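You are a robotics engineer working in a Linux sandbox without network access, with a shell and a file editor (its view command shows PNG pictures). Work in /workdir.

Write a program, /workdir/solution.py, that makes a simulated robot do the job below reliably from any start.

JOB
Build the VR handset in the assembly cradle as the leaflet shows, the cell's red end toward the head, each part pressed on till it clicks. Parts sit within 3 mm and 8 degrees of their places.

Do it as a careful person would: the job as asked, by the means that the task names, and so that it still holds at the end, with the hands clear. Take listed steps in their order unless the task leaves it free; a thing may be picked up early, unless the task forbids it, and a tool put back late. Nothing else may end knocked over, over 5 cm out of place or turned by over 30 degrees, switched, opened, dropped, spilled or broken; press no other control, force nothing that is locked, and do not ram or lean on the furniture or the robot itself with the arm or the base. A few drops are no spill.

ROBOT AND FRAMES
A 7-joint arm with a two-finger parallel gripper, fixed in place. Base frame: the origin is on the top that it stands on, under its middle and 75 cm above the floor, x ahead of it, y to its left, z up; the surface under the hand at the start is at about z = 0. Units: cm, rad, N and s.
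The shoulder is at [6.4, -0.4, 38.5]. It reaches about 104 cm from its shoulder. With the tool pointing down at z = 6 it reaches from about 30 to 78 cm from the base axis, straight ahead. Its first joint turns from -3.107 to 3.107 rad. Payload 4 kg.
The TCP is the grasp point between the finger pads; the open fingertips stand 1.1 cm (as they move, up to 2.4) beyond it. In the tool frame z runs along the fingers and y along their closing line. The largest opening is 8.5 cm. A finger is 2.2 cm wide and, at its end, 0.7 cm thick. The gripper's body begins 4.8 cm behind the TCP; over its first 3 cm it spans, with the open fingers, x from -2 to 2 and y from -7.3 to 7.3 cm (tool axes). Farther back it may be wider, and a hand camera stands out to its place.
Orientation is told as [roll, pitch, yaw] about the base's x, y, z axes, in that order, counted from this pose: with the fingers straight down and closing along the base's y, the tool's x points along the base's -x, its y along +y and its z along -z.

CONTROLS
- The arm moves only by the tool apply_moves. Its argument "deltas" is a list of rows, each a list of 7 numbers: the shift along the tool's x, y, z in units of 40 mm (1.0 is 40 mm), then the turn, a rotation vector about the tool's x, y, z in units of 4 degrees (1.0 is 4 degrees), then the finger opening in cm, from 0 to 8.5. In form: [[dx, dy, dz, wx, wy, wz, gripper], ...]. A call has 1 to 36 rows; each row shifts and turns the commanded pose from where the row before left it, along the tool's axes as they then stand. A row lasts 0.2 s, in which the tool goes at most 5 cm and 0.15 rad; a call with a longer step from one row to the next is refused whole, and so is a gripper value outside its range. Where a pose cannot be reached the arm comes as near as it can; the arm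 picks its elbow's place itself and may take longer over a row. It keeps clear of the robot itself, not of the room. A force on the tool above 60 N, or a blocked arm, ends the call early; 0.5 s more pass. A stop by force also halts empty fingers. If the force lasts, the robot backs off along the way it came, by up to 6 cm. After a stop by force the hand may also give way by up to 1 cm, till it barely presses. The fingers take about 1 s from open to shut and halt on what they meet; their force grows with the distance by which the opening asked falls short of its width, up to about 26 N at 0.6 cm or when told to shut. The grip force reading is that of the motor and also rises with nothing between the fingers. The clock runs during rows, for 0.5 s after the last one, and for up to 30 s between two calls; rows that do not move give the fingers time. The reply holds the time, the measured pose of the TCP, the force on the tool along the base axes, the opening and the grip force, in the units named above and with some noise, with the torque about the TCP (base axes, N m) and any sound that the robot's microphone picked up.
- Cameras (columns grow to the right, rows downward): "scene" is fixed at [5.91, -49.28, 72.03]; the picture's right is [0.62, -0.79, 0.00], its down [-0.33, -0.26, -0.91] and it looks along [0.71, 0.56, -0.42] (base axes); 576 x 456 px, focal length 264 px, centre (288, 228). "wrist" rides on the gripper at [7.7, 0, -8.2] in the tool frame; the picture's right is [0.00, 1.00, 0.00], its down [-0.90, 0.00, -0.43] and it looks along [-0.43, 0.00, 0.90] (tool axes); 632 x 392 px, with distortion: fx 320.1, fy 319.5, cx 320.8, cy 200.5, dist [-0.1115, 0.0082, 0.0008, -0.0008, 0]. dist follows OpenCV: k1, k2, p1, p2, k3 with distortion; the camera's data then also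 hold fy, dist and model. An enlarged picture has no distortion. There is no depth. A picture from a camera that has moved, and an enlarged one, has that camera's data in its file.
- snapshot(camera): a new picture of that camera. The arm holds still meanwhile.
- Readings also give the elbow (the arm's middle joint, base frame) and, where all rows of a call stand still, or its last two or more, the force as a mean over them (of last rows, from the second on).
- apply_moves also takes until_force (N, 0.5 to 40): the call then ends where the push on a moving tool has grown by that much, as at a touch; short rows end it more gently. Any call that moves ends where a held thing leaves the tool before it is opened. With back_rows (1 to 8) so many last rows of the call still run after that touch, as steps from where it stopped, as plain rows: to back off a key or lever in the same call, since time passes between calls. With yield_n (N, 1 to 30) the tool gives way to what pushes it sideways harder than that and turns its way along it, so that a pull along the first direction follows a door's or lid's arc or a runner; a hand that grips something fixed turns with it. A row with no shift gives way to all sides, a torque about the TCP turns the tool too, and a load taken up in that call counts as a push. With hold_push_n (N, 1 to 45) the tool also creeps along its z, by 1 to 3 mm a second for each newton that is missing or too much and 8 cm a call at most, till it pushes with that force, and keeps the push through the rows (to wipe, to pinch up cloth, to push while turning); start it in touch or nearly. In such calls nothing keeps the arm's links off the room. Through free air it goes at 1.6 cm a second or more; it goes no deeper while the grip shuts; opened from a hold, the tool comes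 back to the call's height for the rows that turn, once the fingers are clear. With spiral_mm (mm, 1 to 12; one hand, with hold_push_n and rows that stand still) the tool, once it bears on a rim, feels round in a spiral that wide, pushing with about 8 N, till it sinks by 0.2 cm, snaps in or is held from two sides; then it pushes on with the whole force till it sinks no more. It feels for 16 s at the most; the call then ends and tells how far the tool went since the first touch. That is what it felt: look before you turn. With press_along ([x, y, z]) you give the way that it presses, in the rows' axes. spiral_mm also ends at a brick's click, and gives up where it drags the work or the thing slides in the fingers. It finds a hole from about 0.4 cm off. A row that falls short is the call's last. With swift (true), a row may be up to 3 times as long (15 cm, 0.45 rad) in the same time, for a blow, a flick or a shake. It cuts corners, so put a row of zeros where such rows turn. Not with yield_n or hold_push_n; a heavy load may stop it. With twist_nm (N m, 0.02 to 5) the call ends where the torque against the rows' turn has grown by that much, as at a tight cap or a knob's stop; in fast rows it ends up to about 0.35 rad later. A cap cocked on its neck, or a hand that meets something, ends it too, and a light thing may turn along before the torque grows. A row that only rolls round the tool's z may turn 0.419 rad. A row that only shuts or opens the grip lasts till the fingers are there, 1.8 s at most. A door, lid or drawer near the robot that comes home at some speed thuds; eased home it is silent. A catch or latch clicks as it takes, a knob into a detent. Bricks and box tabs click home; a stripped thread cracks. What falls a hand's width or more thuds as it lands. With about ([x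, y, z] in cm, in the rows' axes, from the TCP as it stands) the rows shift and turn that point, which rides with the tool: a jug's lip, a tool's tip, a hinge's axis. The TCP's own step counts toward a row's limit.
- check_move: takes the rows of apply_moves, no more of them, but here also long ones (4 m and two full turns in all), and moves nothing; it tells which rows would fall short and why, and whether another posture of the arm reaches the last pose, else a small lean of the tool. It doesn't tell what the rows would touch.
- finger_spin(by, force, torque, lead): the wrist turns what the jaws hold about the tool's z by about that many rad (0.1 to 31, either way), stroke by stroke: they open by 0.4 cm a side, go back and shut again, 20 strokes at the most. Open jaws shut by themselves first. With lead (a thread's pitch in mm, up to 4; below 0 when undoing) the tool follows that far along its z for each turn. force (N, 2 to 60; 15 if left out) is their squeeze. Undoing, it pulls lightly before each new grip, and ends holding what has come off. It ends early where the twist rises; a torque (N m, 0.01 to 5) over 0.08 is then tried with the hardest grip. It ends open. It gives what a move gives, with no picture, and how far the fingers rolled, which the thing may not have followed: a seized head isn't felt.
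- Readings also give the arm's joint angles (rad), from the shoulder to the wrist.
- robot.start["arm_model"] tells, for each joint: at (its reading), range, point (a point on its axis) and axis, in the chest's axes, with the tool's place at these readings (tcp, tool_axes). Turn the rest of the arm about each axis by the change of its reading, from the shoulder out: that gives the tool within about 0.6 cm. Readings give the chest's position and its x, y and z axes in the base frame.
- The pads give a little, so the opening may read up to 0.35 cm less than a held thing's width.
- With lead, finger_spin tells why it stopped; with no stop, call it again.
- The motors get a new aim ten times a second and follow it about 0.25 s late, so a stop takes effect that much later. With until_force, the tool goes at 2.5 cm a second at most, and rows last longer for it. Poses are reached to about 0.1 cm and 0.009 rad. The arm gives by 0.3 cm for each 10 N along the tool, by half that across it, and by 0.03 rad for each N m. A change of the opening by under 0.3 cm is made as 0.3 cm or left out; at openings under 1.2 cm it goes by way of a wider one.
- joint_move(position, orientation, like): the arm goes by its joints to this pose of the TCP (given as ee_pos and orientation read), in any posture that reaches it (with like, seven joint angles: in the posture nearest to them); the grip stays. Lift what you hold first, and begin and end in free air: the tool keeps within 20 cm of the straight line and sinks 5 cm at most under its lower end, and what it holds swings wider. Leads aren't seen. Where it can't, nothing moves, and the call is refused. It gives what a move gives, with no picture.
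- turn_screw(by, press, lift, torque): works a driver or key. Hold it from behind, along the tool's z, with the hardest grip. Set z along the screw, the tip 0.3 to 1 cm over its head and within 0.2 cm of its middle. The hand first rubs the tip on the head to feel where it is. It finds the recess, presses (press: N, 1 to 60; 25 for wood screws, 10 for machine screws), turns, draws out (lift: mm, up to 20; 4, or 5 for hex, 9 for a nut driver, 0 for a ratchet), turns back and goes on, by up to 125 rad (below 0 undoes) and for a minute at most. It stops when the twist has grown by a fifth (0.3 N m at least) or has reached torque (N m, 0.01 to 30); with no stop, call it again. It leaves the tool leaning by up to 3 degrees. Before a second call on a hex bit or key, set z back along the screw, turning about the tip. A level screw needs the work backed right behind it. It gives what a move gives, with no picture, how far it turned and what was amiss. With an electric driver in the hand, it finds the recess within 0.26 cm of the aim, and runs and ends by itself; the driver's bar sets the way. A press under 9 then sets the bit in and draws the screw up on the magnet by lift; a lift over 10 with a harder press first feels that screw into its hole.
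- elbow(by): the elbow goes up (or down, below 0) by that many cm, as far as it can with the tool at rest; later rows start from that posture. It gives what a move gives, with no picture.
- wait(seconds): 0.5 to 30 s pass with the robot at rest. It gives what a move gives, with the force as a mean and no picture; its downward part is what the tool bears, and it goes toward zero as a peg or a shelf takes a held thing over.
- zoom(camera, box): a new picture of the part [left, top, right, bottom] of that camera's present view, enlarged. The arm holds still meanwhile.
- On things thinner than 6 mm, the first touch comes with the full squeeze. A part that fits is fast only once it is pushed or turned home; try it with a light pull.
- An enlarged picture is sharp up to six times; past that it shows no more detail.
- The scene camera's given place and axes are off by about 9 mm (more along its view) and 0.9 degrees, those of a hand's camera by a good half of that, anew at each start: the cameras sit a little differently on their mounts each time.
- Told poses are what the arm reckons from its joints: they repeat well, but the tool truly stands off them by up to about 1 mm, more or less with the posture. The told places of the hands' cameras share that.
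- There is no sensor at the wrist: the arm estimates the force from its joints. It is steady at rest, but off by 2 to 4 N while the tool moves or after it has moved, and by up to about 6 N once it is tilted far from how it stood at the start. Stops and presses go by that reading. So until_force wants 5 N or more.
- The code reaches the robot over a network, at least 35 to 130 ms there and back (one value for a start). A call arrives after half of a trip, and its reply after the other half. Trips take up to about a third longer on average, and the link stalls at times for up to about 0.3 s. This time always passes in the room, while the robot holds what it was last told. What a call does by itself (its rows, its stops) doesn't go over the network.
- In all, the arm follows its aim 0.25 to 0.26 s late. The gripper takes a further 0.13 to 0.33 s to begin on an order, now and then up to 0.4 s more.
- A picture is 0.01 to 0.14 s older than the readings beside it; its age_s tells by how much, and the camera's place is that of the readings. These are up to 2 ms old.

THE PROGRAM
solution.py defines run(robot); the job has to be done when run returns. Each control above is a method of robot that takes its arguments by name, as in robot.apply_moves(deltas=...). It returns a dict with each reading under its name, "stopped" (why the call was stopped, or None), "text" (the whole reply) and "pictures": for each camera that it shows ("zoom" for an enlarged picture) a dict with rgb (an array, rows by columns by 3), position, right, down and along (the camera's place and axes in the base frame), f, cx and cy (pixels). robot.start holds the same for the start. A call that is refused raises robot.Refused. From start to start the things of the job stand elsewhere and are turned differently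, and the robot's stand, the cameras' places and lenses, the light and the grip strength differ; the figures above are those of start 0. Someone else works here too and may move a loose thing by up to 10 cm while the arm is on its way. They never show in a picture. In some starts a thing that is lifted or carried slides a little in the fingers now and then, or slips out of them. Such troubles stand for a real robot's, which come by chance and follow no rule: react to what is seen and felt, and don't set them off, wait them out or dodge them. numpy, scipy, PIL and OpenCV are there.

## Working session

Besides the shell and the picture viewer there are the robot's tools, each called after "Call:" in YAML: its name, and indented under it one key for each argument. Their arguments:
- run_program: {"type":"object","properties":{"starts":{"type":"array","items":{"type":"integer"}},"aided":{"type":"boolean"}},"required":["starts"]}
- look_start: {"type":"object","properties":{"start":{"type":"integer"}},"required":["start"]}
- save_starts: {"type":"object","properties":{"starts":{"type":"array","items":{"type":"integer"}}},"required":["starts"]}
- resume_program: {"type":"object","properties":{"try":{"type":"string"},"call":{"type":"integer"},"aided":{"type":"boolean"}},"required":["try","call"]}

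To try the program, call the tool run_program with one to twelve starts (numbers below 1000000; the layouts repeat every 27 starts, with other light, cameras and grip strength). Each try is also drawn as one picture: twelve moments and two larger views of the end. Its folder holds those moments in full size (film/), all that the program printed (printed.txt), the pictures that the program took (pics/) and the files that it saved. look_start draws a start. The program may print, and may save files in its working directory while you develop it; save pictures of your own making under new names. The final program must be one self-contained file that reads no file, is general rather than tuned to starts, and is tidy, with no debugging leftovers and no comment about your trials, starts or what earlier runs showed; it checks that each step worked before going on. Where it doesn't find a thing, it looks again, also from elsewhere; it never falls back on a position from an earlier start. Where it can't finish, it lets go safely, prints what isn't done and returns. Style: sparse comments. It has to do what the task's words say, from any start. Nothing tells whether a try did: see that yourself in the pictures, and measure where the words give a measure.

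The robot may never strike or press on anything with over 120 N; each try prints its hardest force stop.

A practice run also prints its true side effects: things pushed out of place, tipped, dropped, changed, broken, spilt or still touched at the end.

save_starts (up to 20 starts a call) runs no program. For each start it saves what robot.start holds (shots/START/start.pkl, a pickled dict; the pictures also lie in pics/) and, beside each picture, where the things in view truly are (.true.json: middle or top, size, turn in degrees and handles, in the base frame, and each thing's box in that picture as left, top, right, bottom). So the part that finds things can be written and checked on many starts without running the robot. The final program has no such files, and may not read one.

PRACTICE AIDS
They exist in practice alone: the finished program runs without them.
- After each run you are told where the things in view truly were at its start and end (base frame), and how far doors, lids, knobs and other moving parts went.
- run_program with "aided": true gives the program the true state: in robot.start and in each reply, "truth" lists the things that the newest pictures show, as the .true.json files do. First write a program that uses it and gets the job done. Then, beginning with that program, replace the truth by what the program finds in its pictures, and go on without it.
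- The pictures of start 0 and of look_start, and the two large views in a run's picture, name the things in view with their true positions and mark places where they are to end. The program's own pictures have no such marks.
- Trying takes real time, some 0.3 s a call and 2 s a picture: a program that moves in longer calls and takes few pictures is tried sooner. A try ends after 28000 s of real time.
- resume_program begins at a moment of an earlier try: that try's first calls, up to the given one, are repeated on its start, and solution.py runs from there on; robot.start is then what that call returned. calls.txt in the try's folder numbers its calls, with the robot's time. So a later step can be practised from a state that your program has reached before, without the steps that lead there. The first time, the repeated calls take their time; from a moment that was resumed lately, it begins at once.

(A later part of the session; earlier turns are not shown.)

```bash
cd /workdir; cut -c1-170 $(ls -d runs/* | tail -1)/trace.txt | head -150
```

```text
  32 cal [50.2  13.46 -0.  ] y0.2 t0.0 [-0.09 -0.42  0.39 -0.49  0.02  0.07] 1.0031
  32 map_fixtures #10 leaflet 0.69 [67.76 30.75 -0.  ] y1.0 t0.4
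  32 map_fixtures #10 binders 0.68 [91.55 13.53 -0.01] y0.2 t0.0
  32 map_fixtures #10 stand 0.51 [30.   39.81  0.  ] y-0.2 t0.1
  32 sight lower shell ['0.85 [78.23 16.97]', '0.85 [78.23 16.97]', '0.61 [77.87 16.82]']
  32 sight parts rest ['0.61 [26.51  6.89]', '0.61 [26.51  6.89]', '0.60 [26.51  6.89]']
  32 sight battery cover ['0.95 [71.04 -3.81]', '0.95 [71.04 -3.81]', '0.95 [71.04 -3.81]']
  32 sight face plate ['0.82 [52.44 -5.81]', '0.82 [52.44 -5.81]', '0.82 [52.44 -5.81]']
  32 sight circuit board ['0.60 [50.22  5.49]']
  32 sight cell ['0.85 [41.47  4.99]', '0.82 [41.52  4.92]', '0.82 [41.52  4.92]']
  32 sight stick module ['0.55 [18.17 23.9 ]', '0.55 [18.17 23.9 ]', '0.20 [78.16 16.38]']
  32 sight first key ['0.69 [33.97 -5.14]', '0.69 [34.04 -5.2 ]', '0.67 [41.44 -2.27]']
  32 sight second key ['0.67 [41.44 -2.27]', '0.66 [41.52 -2.34]', '0.14 [68.74 -1.82]']
  32 sight thumb cap ['0.82 [53.85 20.27]', '0.33 [18.26 23.56]', '0.21 [45.68  9.94]']
  32 MOVE lower shell fits=True cost 0.7 open 5.1 blockers [] held [ 0.1   0.   -3.11  0.31 -0.   -3.13]
  53 pick at [72.95  0.23  6.61  0.19  0.04 -0.19] j [ 0.09  1.26 -0.35  0.84  0.37  0.89  0.03]
  53 pick #14 lower shell 0.91 [78.14 16.93  0.  ] y23.6 t0.0 d [-0.09 -0.    0.    0.   -0.    0.08]
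  57 pick feel left 0.10 z2.99 F[-0.2, 0.5, 1.6] w5.13 g0.0 
  59 set_grip z3.13 F[-0.8, 1.1, 2.2] w3.6 g27.7    
  63 fit at [45.74  0.3   6.66 -0.3  -0.06 -0.19] j [ 0.37  0.82  0.04  2.02  0.31  0.12 -0.65]
  63 in_hand #15 lower shell 0.76 [50.18 13.48  3.58] y0.2 t0.3 d [-0.03  0.01 -0.01 -0.05 -0.13  0.04]
  63 align #15 cradle 0.32 [50.2  13.48 -0.  ] y0.2 t0.0 d [-0.    0.03  0.   -0.   -0.    0.06]
  67 fit feel left 0.33 z3.70 F[-0.3, 0.3, 2.5] w3.6 g27.9 
  68 press z3.70 F[-0.2, 0.6, 2.3] w3.6 g28.0    
  69 set_grip z3.72 F[0.2, 1.1, 1.6] w4.28 g0.1    
  70 check_seated #16 lower shell 0.87 [50.22 13.46  0.63] y0.2 t0.1 d [ 0.02 -0.02  0.03 -0.01 -0.06 -0.03]
  70 *** lower shell: fitted
  70 MOVE circuit board fits=True cost 0.9 open 4.2 blockers [] held [ 1.29  0.   -3.01  0.16 -0.   -3.14]
  73 pick at [45.03  0.13  6.71  0.63  0.06 -0.08] j [-0.17  0.88 -0.37  1.92  0.65  0.36  0.09]
  73 pick #17 circuit board 0.70 [50.19  5.58  0.01] y43.7 t0.0 d [ 0.04  0.09  0.01 -0.01 -0.03  0.12]
  77 pick feel left 0.03 z3.12 F[-0.6, -0.1, 1.6] w4.28 g0.1 
  78 set_grip z3.18 F[-1.4, -0.7, 1.3] w2.69 g28.1    
  82 fit at [42.73  0.32  7.97 -0.32 -0.03 -0.09] j [ 0.3   0.78 -0.06  2.02  0.29  0.26 -0.61]
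  82 in_hand #18 circuit board 0.36 [45.61 13.48  4.86] y0.2 t0.2 d [ 0.07  0.02  0.01  0.01 -0.15 -0.02]
  82 in_hand #18 circuit board 0.37 [45.6  13.48  4.85] y0.2 t0.3 d [ 0.07  0.02 -0.    0.02 -0.1  -0.02]
  82 align #18 assembly 0.80 [50.21 13.47  0.  ] y0.1 t0.0 d [ 0.01  0.01  0.   -0.    0.01 -0.06]
  87 fit feel left 0.50 z5.11 F[-2.2, -0.3, 1.4] w2.69 g27.5 
  88 press z5.09 F[-3.1, -0.3, 8.9] w2.69 g27.3    
  89 press z5.07 F[-3.3, -0.4, 11.0] w2.69 g28.0    
  90 press z4.99 F[-3.9, -0.9, 13.0] w2.69 g28.3    
  91 press z4.98 F[-4.9, -0.7, 15.5] w2.69 g27.9    
  92 press z4.97 F[-4.8, -1.9, 19.9] w2.69 g28.0    
  93 press z4.95 F[-4.7, -2.1, 20.8] w2.69 g27.8    
  94 press z5.05 F[0.0, -1.1, 2.1] w2.69 g28.1    
  95 set_grip z4.92 F[-0.5, -1.4, 0.6] w3.4 g0.0    
  100 press_from_above at [41.2   0.33  6.81  1.24  0.   -0.  ] j [ 0.02  0.88 -0.46  1.97  0.83  0.48  0.49]
  101 set_grip z6.89 F[-0.8, -0.6, -0.7] w0.0 g22.7    
  104 press_from_above feel left 0.48 z4.84 F[-2.2, -0.5, 1.6] w0.0 g17.8 
  105 press z4.81 F[-3.2, -0.8, 9.8] w0.0 g17.8    
  106 press z4.77 F[-4.5, -1.2, 14.8] w0.0 g18.6    
  107 press z4.73 F[-3.5, -1.4, 15.5] w0.0 g18.4    
  108 press z4.67 F[-3.9, -1.2, 18.4] w0.0 g17.6 CLICK snap  
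  109 press z4.70 F[-1.1, -0.7, 4.0] w0.0 g18.4 CLICK   
  112 set_grip z6.80 F[0.4, 0.1, -2.1] w2.99 g0.0 CLICK   
  112 check_seated #19 circuit board 0.51 [45.48 13.5   1.83] y-0.1 t0.5 d [-0.08  0.04  0.03  0.41  0.27 -0.24]
  112 *** circuit board: fitted
  112 MOVE stick module fits=True cost 1.7 open 3.1 blockers [] held [ 0.    0.   -2.87 -0.   -0.   -1.57]
  117 pick at [26.9   1.1   6.45 -1.2   0.    0.  ] j [ 1.09  0.77 -0.02  2.45 -0.14 -0.07 -1.05]
  117 pick #20 stick module 0.57 [18.07 24.02  0.01] y85.0 t0.0 d [ 0.11  0.11  0.01  0.   -0.01  0.44]
  120 pick feel left 0.09 z2.89 F[1.1, -0.1, 1.0] w2.99 g0.0 CLICK
  122 set_grip z2.90 F[1.3, -0.2, 1.0] w1.6 g27.8 CLICK   
  127 fit at [40.88  0.33  7.88 -0.34  0.    0.  ] j [ 0.24  0.79 -0.13  1.99  0.26  0.37 -0.58]
  127 in_hand #21 stick module 0.86 [44.57 13.41  5.01] y89.8 t0.1 d [ 0.02  0.05  0.   -0.05 -0.02 -0.11]
  127 align #21 assembly 0.77 [50.16 13.47  0.  ] y-0.1 t0.1 d [-0.04  0.01  0.   -0.    0.05 -0.2 ]
  131 fit feel left 0.46 z5.06 F[0.1, 0.2, 2.1] w1.6 g28.2 
  132 press z5.03 F[-2.5, -0.7, 13.1] w1.6 g27.2    
  133 press z5.02 F[-2.7, -0.8, 15.4] w1.6 g27.3    
  134 press z5.02 F[-2.5, -0.3, 17.2] w1.6 g27.8    
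  135 press z4.90 F[-3.1, -1.2, 20.3] w1.6 g28.3 CLICK snap  
  136 press z4.92 F[-0.5, 0.7, 4.7] w1.6 g27.3 CLICK   
  137 set_grip z4.90 F[-0.9, -0.3, 2.3] w2.28 g0.1 CLICK   
  138 check_seated #22 stick module 0.59 [44.55 13.5   2.08] y90.0 t0.3 d [ 0.03 -0.04  0.05  0.23  0.    0.04]
  138 *** stick module: fitted
  138 MOVE first key fits=True cost 0.7 open 2.8 blockers [] held [-0.22  0.   -3.42 -0.16  0.   -3.14]
  141 pick at [28.86 -0.17  7.01  0.48 -0.04  0.09] j [-0.21  0.76 -0.1   2.29  0.55  0.21 -0.09]
  141 pick #23 first key 0.92 [34.02 -5.09  0.  ] y19.5 t0.0 d [ 0.06  0.04  0.   -0.   -0.01  1.88]
  145 pick feel left 0.10 z3.49 F[0.0, -0.9, 2.4] w2.79 g0.1 CLICK
  146 set_grip z3.51 F[0.2, -1.1, 3.0] w1.33 g28.4 CLICK   
  150 fit at [43.21  0.34  8.79 -0.33  0.03  0.1 ] j [ 0.18  0.84 -0.22  1.8   0.23  0.61 -0.52]
  150 in_hand #24 first key 0.72 [46.59 14.52  5.37] y0.8 t0.5 d [ 0.01  0.03  0.    0.04 -0.54  0.26]
  150 align #24 assembly 0.78 [50.2  13.49  0.  ] y-0.1 t0.0 d [ 0.    0.03  0.   -0.01  0.04 -0.21]
  154 fit feel left 0.48 z6.01 F[-1.1, -0.1, 2.1] w1.29 g27.8 
  155 press z5.99 F[-1.9, -0.8, 7.9] w1.29 g27.9    
  156 press z6.01 F[-2.4, -0.8, 10.1] w1.29 g27.5    
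  157 press z5.91 F[-3.7, -2.0, 13.2] w1.29 g27.3 CLICK snap  
  158 press z5.93 F[-1.2, -1.2, 2.1] w1.29 g28.0 CLICK   
  159 set_grip z5.92 F[-1.0, -1.0, 1.7] w2.01 g0.1 CLICK   
  161 check_seated #25 first key 0.93 [46.69 14.49  2.45] y-0.1 t0.4 d [ 0.04 -0.    0.05  0.22 -0.38 -0.04]
  161 *** first key: fitted
  161 MOVE second key fits=True cost 1.2 open 2.8 blockers [] held [-0.45 -0.   -3.33 -0.   -0.   -3.14]
  164 pick at [35.04 -0.07  6.83  0.33  0.   -0.  ] j [-0.17  0.78 -0.13  2.19  0.48  0.2  -0.14]
  164 pick #26 second key 0.90 [41.49 -2.21  0.  ] y15.6 t0.0 d [ 0.06  0.04  0.    0.   -0.01  0.8 ]
  168 pick feel left 0.04 z3.33 F[0.9, 0.1, 0.7] w2.79 g0.1 CLICK
  170 set_grip z3.33 F[0.8, -0.1, 1.0] w1.29 g28.1 CLICK   
  174 fit at [42.37  0.29  8.76  1.29 -0.   -0.  ] j [-0.08  0.87 -0.54  1.93  0.82  0.57  0.55]
  174 in_hand #27 second key 0.91 [46.63 12.4   5.44] y90.8 t0.4 d [-0.02  0.02  0.    0.07 -0.45  0.42]
  174 align #27 assembly 0.70 [50.15 13.49  0.  ] y0.2 t0.0 d [-0.05  0.03  0.   -0.    0.03  0.07]
  178 fit feel left 0.44 z5.87 F[-0.2, 0.2, 2.8] w1.29 g27.7 
  179 press z5.85 F[-1.2, -0.1, 8.7] w1.29 g27.9    
  180 press z5.74 F[-1.7, -0.2, 9.3] w1.29 g27.7 CLICK snap  
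  181 press z5.75 F[-0.5, 1.3, 2.4] w1.29 g27.7 CLICK   
  182 set_grip z5.74 F[-0.3, 1.3, 1.4] w2.01 g0.0 CLICK   
  184 check_seated #28 second key 0.71 [46.6  12.44  2.43] y89.9 t0.3 d [-0.03  0.    0.03  0.16  0.18 -0.36]
  184 *** second key: fitted
  184 MOVE face plate fits=True cost 0.3 open 7.3 blockers [] held [ 0.   -0.   -2.63  0.    0.   -3.14]
  187 pick at [46.72 -0.12  6.21  0.55  0.   -0.  ] j [-0.32  0.92 -0.3   1.78  0.48  0.52  0.13]
  187 pick #29 face plate 0.95 [52.42 -5.77  0.02] y24.4 t0.0 d [0.   0.04 0.02 0.   0.   0.11]
  191 pick feel left 0.09 z2.64 F[0.6, -1.6, 1.5] w7.31 g0.1 CLICK
  193 set_grip z2.66 F[0.6, -1.2, 1.7] w5.81 g27.9 CLICK   
  197 fit at [41.77  0.33  7.48 -0.32  0.   -0.  ] j [ 0.23  0.81 -0.13  1.96  0.25  0.38 -0.55]
  197 in_hand #30 face plate 0.93 [45.51 13.51  4.86] y0.5 t0.1 d [-0.02  0.02  0.02 -0.05  0.08  0.15]
  197 align #30 assembly 0.72 [50.22 13.49  0.  ] y-0.0 t0.0 d [ 0.02  0.03  0.   -0.    0.01 -0.15]
  201 fit feel left 0.48 z4.69 F[-1.2, -0.1, 1.1] w5.81 g27.9 
  202 press z4.66 F[-4.1, -1.3, 14.4] w5.81 g28.0    
  203 press z4.65 F[-4.0, -0.6, 16.3] w5.81 g28.3    
  204 press z4.65 F[-4.3, -0.9, 18.2] w5.81 g28.1    
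  205 press z4.55 F[-4.0, -1.1, 20.9] w5.81 g27.6 CLICK snap  
  206 press z4.57 F[-0.7, 0.8, 0.6] w5.81 g27.7 CLICK   
  207 set_grip z4.56 F[-0.4, 0.5, 0.3] w6.49 g0.0 CLICK   
  209 check_seated #31 face plate 0.91 [45.64 13.51  1.97] y0.1 t0.2 d [ 0.07  0.03  0.07  0.03 -0.17  0.09]
  209 *** face plate: fitted
  209 MOVE thumb cap fits=True cost 0.5 open 3.3 blockers [] held [-0.2   0.   -3.21 -0.08  0.08 -1.57]
  213 pick at [51.79  0.39  6.77 -1.96  0.09 -0.04] j [ 0.44  0.92  0.17  1.65 -0.42  0.58 -1.55]
  213 pick #32 thumb cap 0.63 [53.87 20.28  0.01] y0.7 t0.0 d [ 0.02  0.    0.01 -0.   -0.   -0.  ]
  217 pick feel left 0.08 z3.20 F[-0.3, 0.2, 0.3] w3.26 g0.1 CLICK
  218 set_grip z3.18 F[-0.2, -0.1, 0.0] w1.5 g27.6 CLICK   
  223 fit at [40.99  0.33 10.03 -0.34  0.03  0.1 ] j [ 0.19  0.78 -0.18  1.88  0.17  0.59 -0.47]
  223 in_hand #33 thumb cap 0.43 [44.49 13.39  6.83] y89.9 t0.1 d [-0.04  0.11  0.01 -0.1   0.    0.  ]
  223 in_hand #33 thumb cap 0.55 [44.28 13.45  7.07] y89.9 t25.8 d [ 0.03  0.31  0.25 25.64  0.01 -0.  ]
  223 align #33 assembly 0.74 [50.23 13.52  0.  ] y0.1 t0.0 d [ 0.03  0.06  0.    0.    0.04 -0.07]
  227 fit feel left 1.17 z7.58 F[-1.7, -0.9, 2.7] w1.77 g27.9 
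  229 in_hand #34 thumb cap 0.42 [44.55 13.57  6.84] y89.9 t0.1 d [ 0.03  0.02 -0.01 -0.04 -0.01  0.  ]
  229 in_hand #34 thumb cap 0.68 [44.91 13.54  6.81] y89.9 t26.8 d [ -0.    -0.33  -0.04 -26.73   0.06  -0.02]
  229 align #34 assembly 0.78 [50.24 13.52  0.  ] y0.0 t0.0 d [ 0.04  0.07  0.   -0.    0.02 -0.12]
  234 fit feel left 0.49 z7.18 F[-0.8, 0.4, 1.8] w1.77 g28.2 
  235 press z7.16 F[-1.9, 0.2, 7.2] w1.77 g27.6    
  236 press z7.14 F[-1.7, 0.7, 9.2] w1.77 g27.6    
  237 press z7.04 F[-3.3, 1.0, 12.3] w1.77 g28.0 CLICK snap  
  238 press z7.05 F[-1.6, 0.5, 3.1] w1.77 g27.6 CLICK   
  239 set_grip z7.04 F[-0.5, -0.3, 0.2] w2.52 g0.0 CLICK   
  240 check_seated #35 thumb cap 0.68 [44.6  13.53  3.89] y90.0 t0.1 d [ 0.01 -0.01  0.04 -0.06 -0.04 -0.  ]
  240 *** thumb cap: fitted
  240 MOVE cell fits=True cost 0.1 open 2.9 blockers [] held [ 0.   -0.   -2.87 -0.    0.   -3.14]
  243 pick at [35.74  0.14  6.47 -0.67 -0.    0.  ] j [ 0.14  0.78  0.01  2.16 -0.02  0.2  -0.65]
  243 pick #36 cell 0.90 [41.48  5.03  0.  ] y-30.6 t0.0 d [-0.    0.04  0.   -0.    0.01 -0.1 ]
  246 pick feel left 0.02 z2.89 F[1.2, 0.7, 1.7] w2.92 g0.1 CLICK
  248 set_grip z2.88 F[1.0, 0.4, 1.5] w1.39 g28.1 CLICK   
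  252 fit at [48.8   0.28  7.25 -0.28  0.01  0.  ] j [ 0.21  0.89 -0.1   1.71  0.14  0.55 -0.39]
  252 in_hand #37 cell 0.80 [52.89 13.51  4.38] y0.3 t0.3 d [ 0.01  0.02  0.    0.   -0.09  0.36]
  252 align #37 assembly 0.79 [50.24 13.48  0.  ] y-0.0 t0.0 d [ 0.04  0.02  0.   -0.   -0.02 -0.18]
```

```bash
cd /workdir && wc src/*.py dev/z_debug.py && cat dev/build.sh
```

```text
  196   903  7132 src/a_geom.py
  109   820  5868 src/b_models.py
  138   746  6019 src/c_view.py
  200  1178  9140 src/d_arm.py
  144   939  7709 src/e_search.py
  194  1280 10126 src/f_desk.py
  229  1603 12491 src/g_plan.py
  351  1740 17075 src/h_job.py
   44   386  3146 dev/z_debug.py
 1605  9595 78706 total
#!/bin/bash
# build.sh [extra files...] : a-d sources + extras
cd /workdir; cat "$@" > solution.py; python3 -m py_compile solution.py
```

```bash
cd /workdir && cat src/a_geom.py src/b_models.py
```

```text
"""Builds the VR handset in its cradle, guided by edge models fitted to hand camera pictures."""
import functools
import itertools
import math
from dataclasses import dataclass
from math import pi

import cv2
import numpy as np
from scipy import fft
from scipy.spatial import ConvexHull
from scipy.spatial.transform import Rotation


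# ---------------------------------------------------------------- poses (4x4, cm)

def pose(at=(0, 0, 0), turn=(0, 0, 0)):
    T = np.eye(4)
    T[:3, :3] = cv2.Rodrigues(np.array(turn, float))[0]
    T[:3, 3] = at
    return T


def flat(x=0.0, y=0.0, z=0.0, yaw=0.0):
    return pose((x, y, z), (0, 0, yaw))


def inv(T):
    out = np.eye(4)
    out[:3, :3] = T[:3, :3].T
    out[:3, 3] = -T[:3, :3].T @ T[:3, 3]
    return out


def apply(T, points):
    return np.asarray(points, float) @ T[:3, :3].T + T[:3, 3]


def rotvec(T):
    return Rotation.from_matrix(T[:3, :3]).as_rotvec()


def twist(T):
    return np.r_[T[:3, 3], rotvec(T)]


def heading(T):
    return math.atan2(T[1, 0], T[0, 0])


def tilt(T):
    return math.acos(np.clip(T[2, 2], -1, 1))


def wrap(angle):
    return (angle + pi) % (2 * pi) - pi


def norm(v):
    return np.linalg.norm(v, axis=-1)


def unit(v):
    return v / np.maximum(norm(v), 1e-9)[..., None]


# ---------------------------------------------------------------- shapes

def rect(x0, x1, y0, y1, z, radii=0.0):
    points = []
    corners = [(x1, y1, -1, -1), (x0, y1, 1, -1), (x0, y0, 1, 1), (x1, y0, -1, 1)]
    for k, ((x, y, sx, sy), r) in enumerate(zip(corners, np.broadcast_to(radii, 4))):
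        for a in (k + np.linspace(0, 1, 4 if r else 1)) * pi / 2:
            points.append((x + r * (sx + math.cos(a)), y + r * (sy + math.sin(a)), z))
    return np.array(points)


def square(half, z, x=0.0, y=0.0, radius=0.0):
    return rect(x - half, x + half, y - half, y + half, z, radius)


def circle(r, z, x=0.0, y=0.0, n=24):
    a = np.arange(n) * 2 * pi / n
    return np.c_[x + r * np.cos(a), y + r * np.sin(a), np.full(n, float(z))]


def prism(ring, z):
    return np.vstack([ring, np.c_[ring[:, :2], np.full(len(ring), z)]])


def box(x0, x1, y0, y1, z0, z1):
    return prism(rect(x0, x1, y0, y1, z0), z1)


class Solid:
    """A convex piece of a thing. With edges=False it only hides and obstructs."""

    def __init__(self, colour, *rings, edges=True):
        self.colour = colour
        self.points = np.vstack(rings)
        self.hull = ConvexHull(self.points)
        self.planes = np.unique(self.hull.equations.round(5), axis=0)
        self.edges = edges

    def creases(self):
        normals = self.hull.equations[:, :3]
        for f, (corners, others) in enumerate(zip(self.hull.simplices, self.hull.neighbors)):
            for k, g in enumerate(others):
                if f < g and normals[f] @ normals[g] < 0.9999:
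                    a, b = self.points[np.delete(corners, k)]
                    yield a, b, normals[f], normals[g]


class Model:
    """Convex pieces and drawn loops, sampled into edge points, coloured skin points and a wire frame."""

    def __init__(self, solids, loops=(), step=0.2):
        self.solids = solids
        self.planes = np.vstack([s.planes for s in solids]).astype(np.float32)
        self.firsts = np.cumsum([0] + [len(s.planes) for s in solids[:-1]])
        corners = np.vstack([s.points for s in solids])
        self.corners = corners[ConvexHull(corners).vertices]
        self.centre, self.half = (corners.min(0) + corners.max(0)) / 2, np.ptp(corners, axis=0) / 2
        self.radius = norm(corners - self.centre).max()
        self._sample_edges(loops, step)
        self._sample_skin(step)
        wires = [np.linspace(a, b, int(norm(b - a) / step / 2) + 2) for s in solids for a, b, _, _ in s.creases()]
        self.wires = np.unique(np.vstack(wires).round(3), axis=0)

    def _sample_edges(self, loops, step):
        up = np.array([0.0, 0.0, 1.0])
        segments = [c for s in self.solids if s.edges for c in s.creases()]
        segments += [(a, b, up, -up) for loop in loops for a, b in zip(loop, np.roll(loop, -1, 0))]
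        rows = []
        for a, b, left, right in segments:
            n = int(norm(b - a) / step + 0.7)
            rows += [np.r_[a + (b - a) * (k + 0.5) / n, unit(b - a), left, right] for k in range(n)]
        self.points, self.tangents, self.left, self.right = np.split(np.reshape(rows, (-1, 12)), 4, axis=1)
        self.sharp = (self.left * self.right).sum(1) < 0.84

    def _sample_skin(self, step):
        rng = np.random.default_rng(0)
        by_colour = {}
        for s in self.solids:
            tri = s.points[s.hull.simplices]
            area = norm(np.cross(tri[:, 1] - tri[:, 0], tri[:, 2] - tri[:, 0])) / 2
            n = min(int(area.sum() / (1.6 * step) ** 2) + 1, 1500)
            faces = np.searchsorted(np.cumsum(area), (np.arange(n) + 0.5) / n * area.sum())
            points = (tri[faces] * rng.dirichlet([1, 1, 1], n)[:, :, None]).sum(1)
            by_colour.setdefault(s.colour, []).append(points[self.distance(points) > -0.003])
        self.skin = {colour: rng.permutation(np.vstack(points))[:150] for colour, points in by_colour.items() if colour}

    def distance(self, points):
        """A lower bound of each point's distance from the model; negative inside."""
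        d = np.float32(points) @ self.planes[:, :3].T + self.planes[:, 3]
        return np.maximum.reduceat(d, self.firsts, axis=1).min(1)

    def nearest(self, points):
        """The distance to the nearest of the points, as far as it is under 3 cm."""
        close = points[(abs(points - self.centre) - self.half).max(1) < 3]
        return min(float(self.distance(close).min()), 3.0) if len(close) else 3.0

    def hides(self, eye, points, grow=-0.004):
        """Which of the points lie behind the model as seen from the eye (model frame)."""
        start = self.planes[:, :3] @ np.float32(eye) + self.planes[:, 3] - np.float32(grow)
        rate = np.float32(points - eye) @ self.planes[:, :3].T
        rate[rate == 0] = 1e-9
        t = -start / rate
        enter = np.maximum.reduceat(np.where(rate < 0, t, 0), self.firsts, axis=1)
        leave = np.minimum.reduceat(np.where(rate > 0, t, 1), self.firsts, axis=1)
        return (np.maximum(enter, 0) < np.minimum(leave, 1)).any(1)

    def outline(self, eye):
        """Indices of the edge points that show from the eye."""
        sight = self.points - eye
        rim = (self.left * sight).sum(1) * (self.right * sight).sum(1) < 0
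        ids = np.flatnonzero(self.sharp | rim)
        return ids[~self.hides(eye, self.points[ids])]


def gap(a, A, b, B):
    """The room between model a at pose A and model b at pose B, up to 3 cm."""
    between = inv(A) @ B
    if a.distance(apply(between, [b.centre]))[0] > b.radius + 3:
        return 3.0
    if b.distance(apply(inv(between), [a.centre]))[0] > a.radius + 3:
        return 3.0
    return min(a.nearest(apply(between, b.wires)), b.nearest(apply(inv(between), a.wires)))


def lowest(model, T):
    return apply(T, model.corners)[:, 2].min()


def grounded(model, T):
    return flat(z=-lowest(model, T)) @ T


# ---------------------------------------------------------------- the things of the job
# A part's origin is under its middle; once fitted, its x points from the head to the handle's end.

def cradle_shape():
    plate = [rect(-9.15 + d, 9.15 - d, -4.5 + d, 4.5 - d, z, 0.2)
             for d, z in ((0, 0.15), (0, 0.41), (0.03, 0.51), (0.1, 0.575), (0.2, 0.6))]
    solids = [Solid(None, *plate), Solid(None, box(-11.33, 11.33, -1.2, 1.2, 0, 0.28))]
    stop = np.vstack([box(0, 0.74, -0.7, 0.7, 0.6, 1.19), rect(0.3, 0.74, -0.7, 0.7, 1.61)])
    for s in (1, -1):
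        for x, y, yaw in ((7.61 * s, 0, (1 - s) * pi / 2), (-4.65, 2.96 * s, s * pi / 2), (6.34, 1.86 * s, s * pi / 2)):
            solids.append(Solid("orange", apply(flat(x, y, 0, yaw), stop)))
    return solids, []


def shell_shape():
    head, handle = rect(-7.55, -1.75, -2.9, 2.9, 0, 0.58), rect(-1.75, 7.55, -1.8, 1.8, 0, (0.62, 0, 0, 0.62))
    solids = [Solid("shade", prism(ring, 0.35), edges=False) for ring in (head, handle)]
    walls = [(-7.54, -7.2, -2.5, 2.5), (-2.1, -1.76, -2.5, 2.5), (-2, -1.35, -1.7, 1.7), (7.15, 7.54, -1.4, 1.4)]
    foot = np.vstack([head, handle[5:], handle[:5]])
    plus = [apply(flat(-0.7, 0, 0.38, k * pi / 2), [(0.07, -0.07, 0), (0.4, -0.07, 0), (0.4, 0.07, 0)]) for k in range(4)]
    loops = [foot, foot + (0, 0, 1.7), square(2.54, 1.7, -4.65, 0, 0.2), rect(-1.34, 7.135, -1.44, 1.44, 1.7, 0.2),
             np.vstack(plus), rect(5.9, 6.7, -0.07, 0.07, 0.38)]
    for s in (1, -1):
        walls += [(-7.15, -2.15, 2.55 * s, 2.89 * s), (-2, 7.15, 1.45 * s, 1.79 * s)]
        solids += [Solid("shade", prism(circle(0.355, 0.3, x, 1.6 * s, 12), 1.2)) for x in (-6.36, -2.95)]
        solids.append(Solid("shade", box(2.75 + 2.57 * s, 2.75 + 2.82 * s, -0.4, 0.4, 0.3, 1.9), edges=False))
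        loops += [rect(x - 0.305, x + 0.305, 0.87 * s, 1.045 * s, 1.68) for x in (1.15, 4.35)]
    return solids + [Solid("pale", box(*wall, 0, 1.69), edges=False) for wall in walls], loops


def board_shape():
    solids = [Solid("green", prism(square(2.14, 0), 0.16)), Solid("black", box(-1, -0.2, 1.3, 1.9, 0.16, 0.26))]
    solids += [Solid("black", apply(flat(-1, 0, 0, k * pi / 2), box(0.85, 1, -1, 1, 0.16, 0.46)), edges=False)
               for k in range(4)]
    loops = [square(half, z, -1) for half in (0.845, 1.0) for z in (0.16, 0.46)]
    loops += [rect(x - 0.08, x + 0.08, -1.81, -1.47, 0.26) for x in (-1.02, -0.72, -0.42, -0.12)]
    for s in (1, -1):
        solids.append(Solid("black", prism(square(0.59, 0.16, 1.1, s), 0.565)))
        solids.append(Solid("pale", prism(square(0.353, 0.565, 1.1, s), 1.13), square(0.2, 1.32, 1.1, s)))
        loops += [circle(0.217, 0.16, -1.72, 1.61 * s, 10)] + [square(0.11, 0.165, x, s / 2) for x in (-1.5, -1, -0.5)]
    return solids, loops


def module_shape():
    solids = [Solid("metal", prism(square(0.8, 0), 1.12)),
              Solid("black", prism(square(0.63, 1.1), 1.13), edges=False),
              Solid("black", prism(circle(0.366, 1.12, n=12), 1.75)),
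              Solid("black", prism(circle(0.205, 1.75, n=12), 2.21), circle(0.1, 2.39, n=12))]
    panel = [(0.81, y, z) for y, z in ((-0.505, 0.21), (0.505, 0.21), (0.505, 0.98), (-0.505, 0.98))]
    return solids, [square(0.63, 1.13)] + [apply(flat(yaw=k * pi / 2), panel) for k in range(4)]


def key_shape():
    return [Solid("teal", square(0.635, 0), square(0.651, 1.78), square(0.53, 1.9))], []


def plate_shape():
    solids = [Solid("pale", prism(square(2.9, 0.4, radius=0.52), 1.8)),
              Solid("shade", prism(square(2.45, 0), 0.4), edges=False)]
    holes = [circle(0.612, 1.805, -1, 0, 12)] + [square(0.736, 1.805, 1.1, s, 0.08) for s in (1, -1)]
    return solids + [Solid("hole", prism(hole, 1.7), edges=False) for hole in holes], holes


def cap_shape():
    rings = [circle(r, z) for r, z in ((0.77, 0.69), (0.86, 0.73), (0.905, 0.82), (0.905, 1.36), (0.85, 1.49),
                                       (0.7, 1.56))]
    return [Solid("black", prism(circle(0.55, 0), 0.75)), Solid("black", *rings)], []


def cell_shape():
    lying = pose((0, 0, 0.7), (0, pi / 2, 0))
    pieces = ((None, 0.25, -2.5, -2.325), ("red", 0.68, -2.325, -1.085), ("black", 0.68, -1.085, 2.5))
    return [Solid(colour, apply(lying, prism(circle(r, a), b))) for colour, r, a, b in pieces], []


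def cover_shape():
    solids = [Solid("pale", prism(rect(-4.6, 4.6, -1.79, 1.79, 0.4, (0.6, 0, 0, 0.6)), 1.47)),
              Solid("shade", box(-4.15, 4.15, -1.35, 1.35, 0, 0.4), edges=False)]
    stripes = [rect(x - 0.094, x + 0.094, -1.695, 1.695, 1.53) for x in (2.215, 2.715, 3.215)]
    return solids + [Solid("stripe", prism(stripe, 1.45), edges=False) for stripe in stripes], stripes


def rest_shape():
    pieces = [(-6.5, 6.5, -3, 3, 0, 0.3), (-5.1, -2.3, -1.4, 1.4, 0.3, 1.5), (2.2, 5, 0.7, 1, 0.3, 1),
              (2.2, 5, -1, -0.7, 0.3, 1)]
    return [Solid("wood", box(*piece)) for piece in pieces], []


def leaflet_shape():
    sheet = Solid("paper", rect(-21, 21, -5.95, -5.65, 0.05), rect(-21, 21, 1.8, 2.1, 28.45))
    return [sheet, Solid(None, rect(-21, 21, -5.6, 5.9, 0), rect(-20, 20, 1, 1.1, 24), edges=False)], []


def binders_shape():
    return [Solid("blue", box(-1.1, 1.1, -11.1, 11.1, 0.8, 17.6)),
            Solid(None, box(1.2, 26, -11, 11, 0.8, 17.5), edges=False),
            Solid("wood", box(-3.2, 25.2, -9, 9, 0, 0.8)),
            Solid("wood", box(-3, -1.3, 5.6, 7.6, 0.8, 5)), Solid("wood", box(-3, -1.3, -7.6, -5.6, 0.8, 5))], []


def stand_shape():
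    return [Solid("grey", prism(circle(12.5, 11, n=48), 12)), Solid(None, prism(circle(4, 0), 11), edges=False)], []


def pedestal_shape():
    pieces = [box(-12, 12.2, -13, 21.6, 6.4, 10.6), prism(circle(11, 0), 6.4), prism(circle(3.2, 10, -5.8, 16.8, 8), 90)]
    return [Solid(None, piece, edges=False) for piece in pieces], []
```

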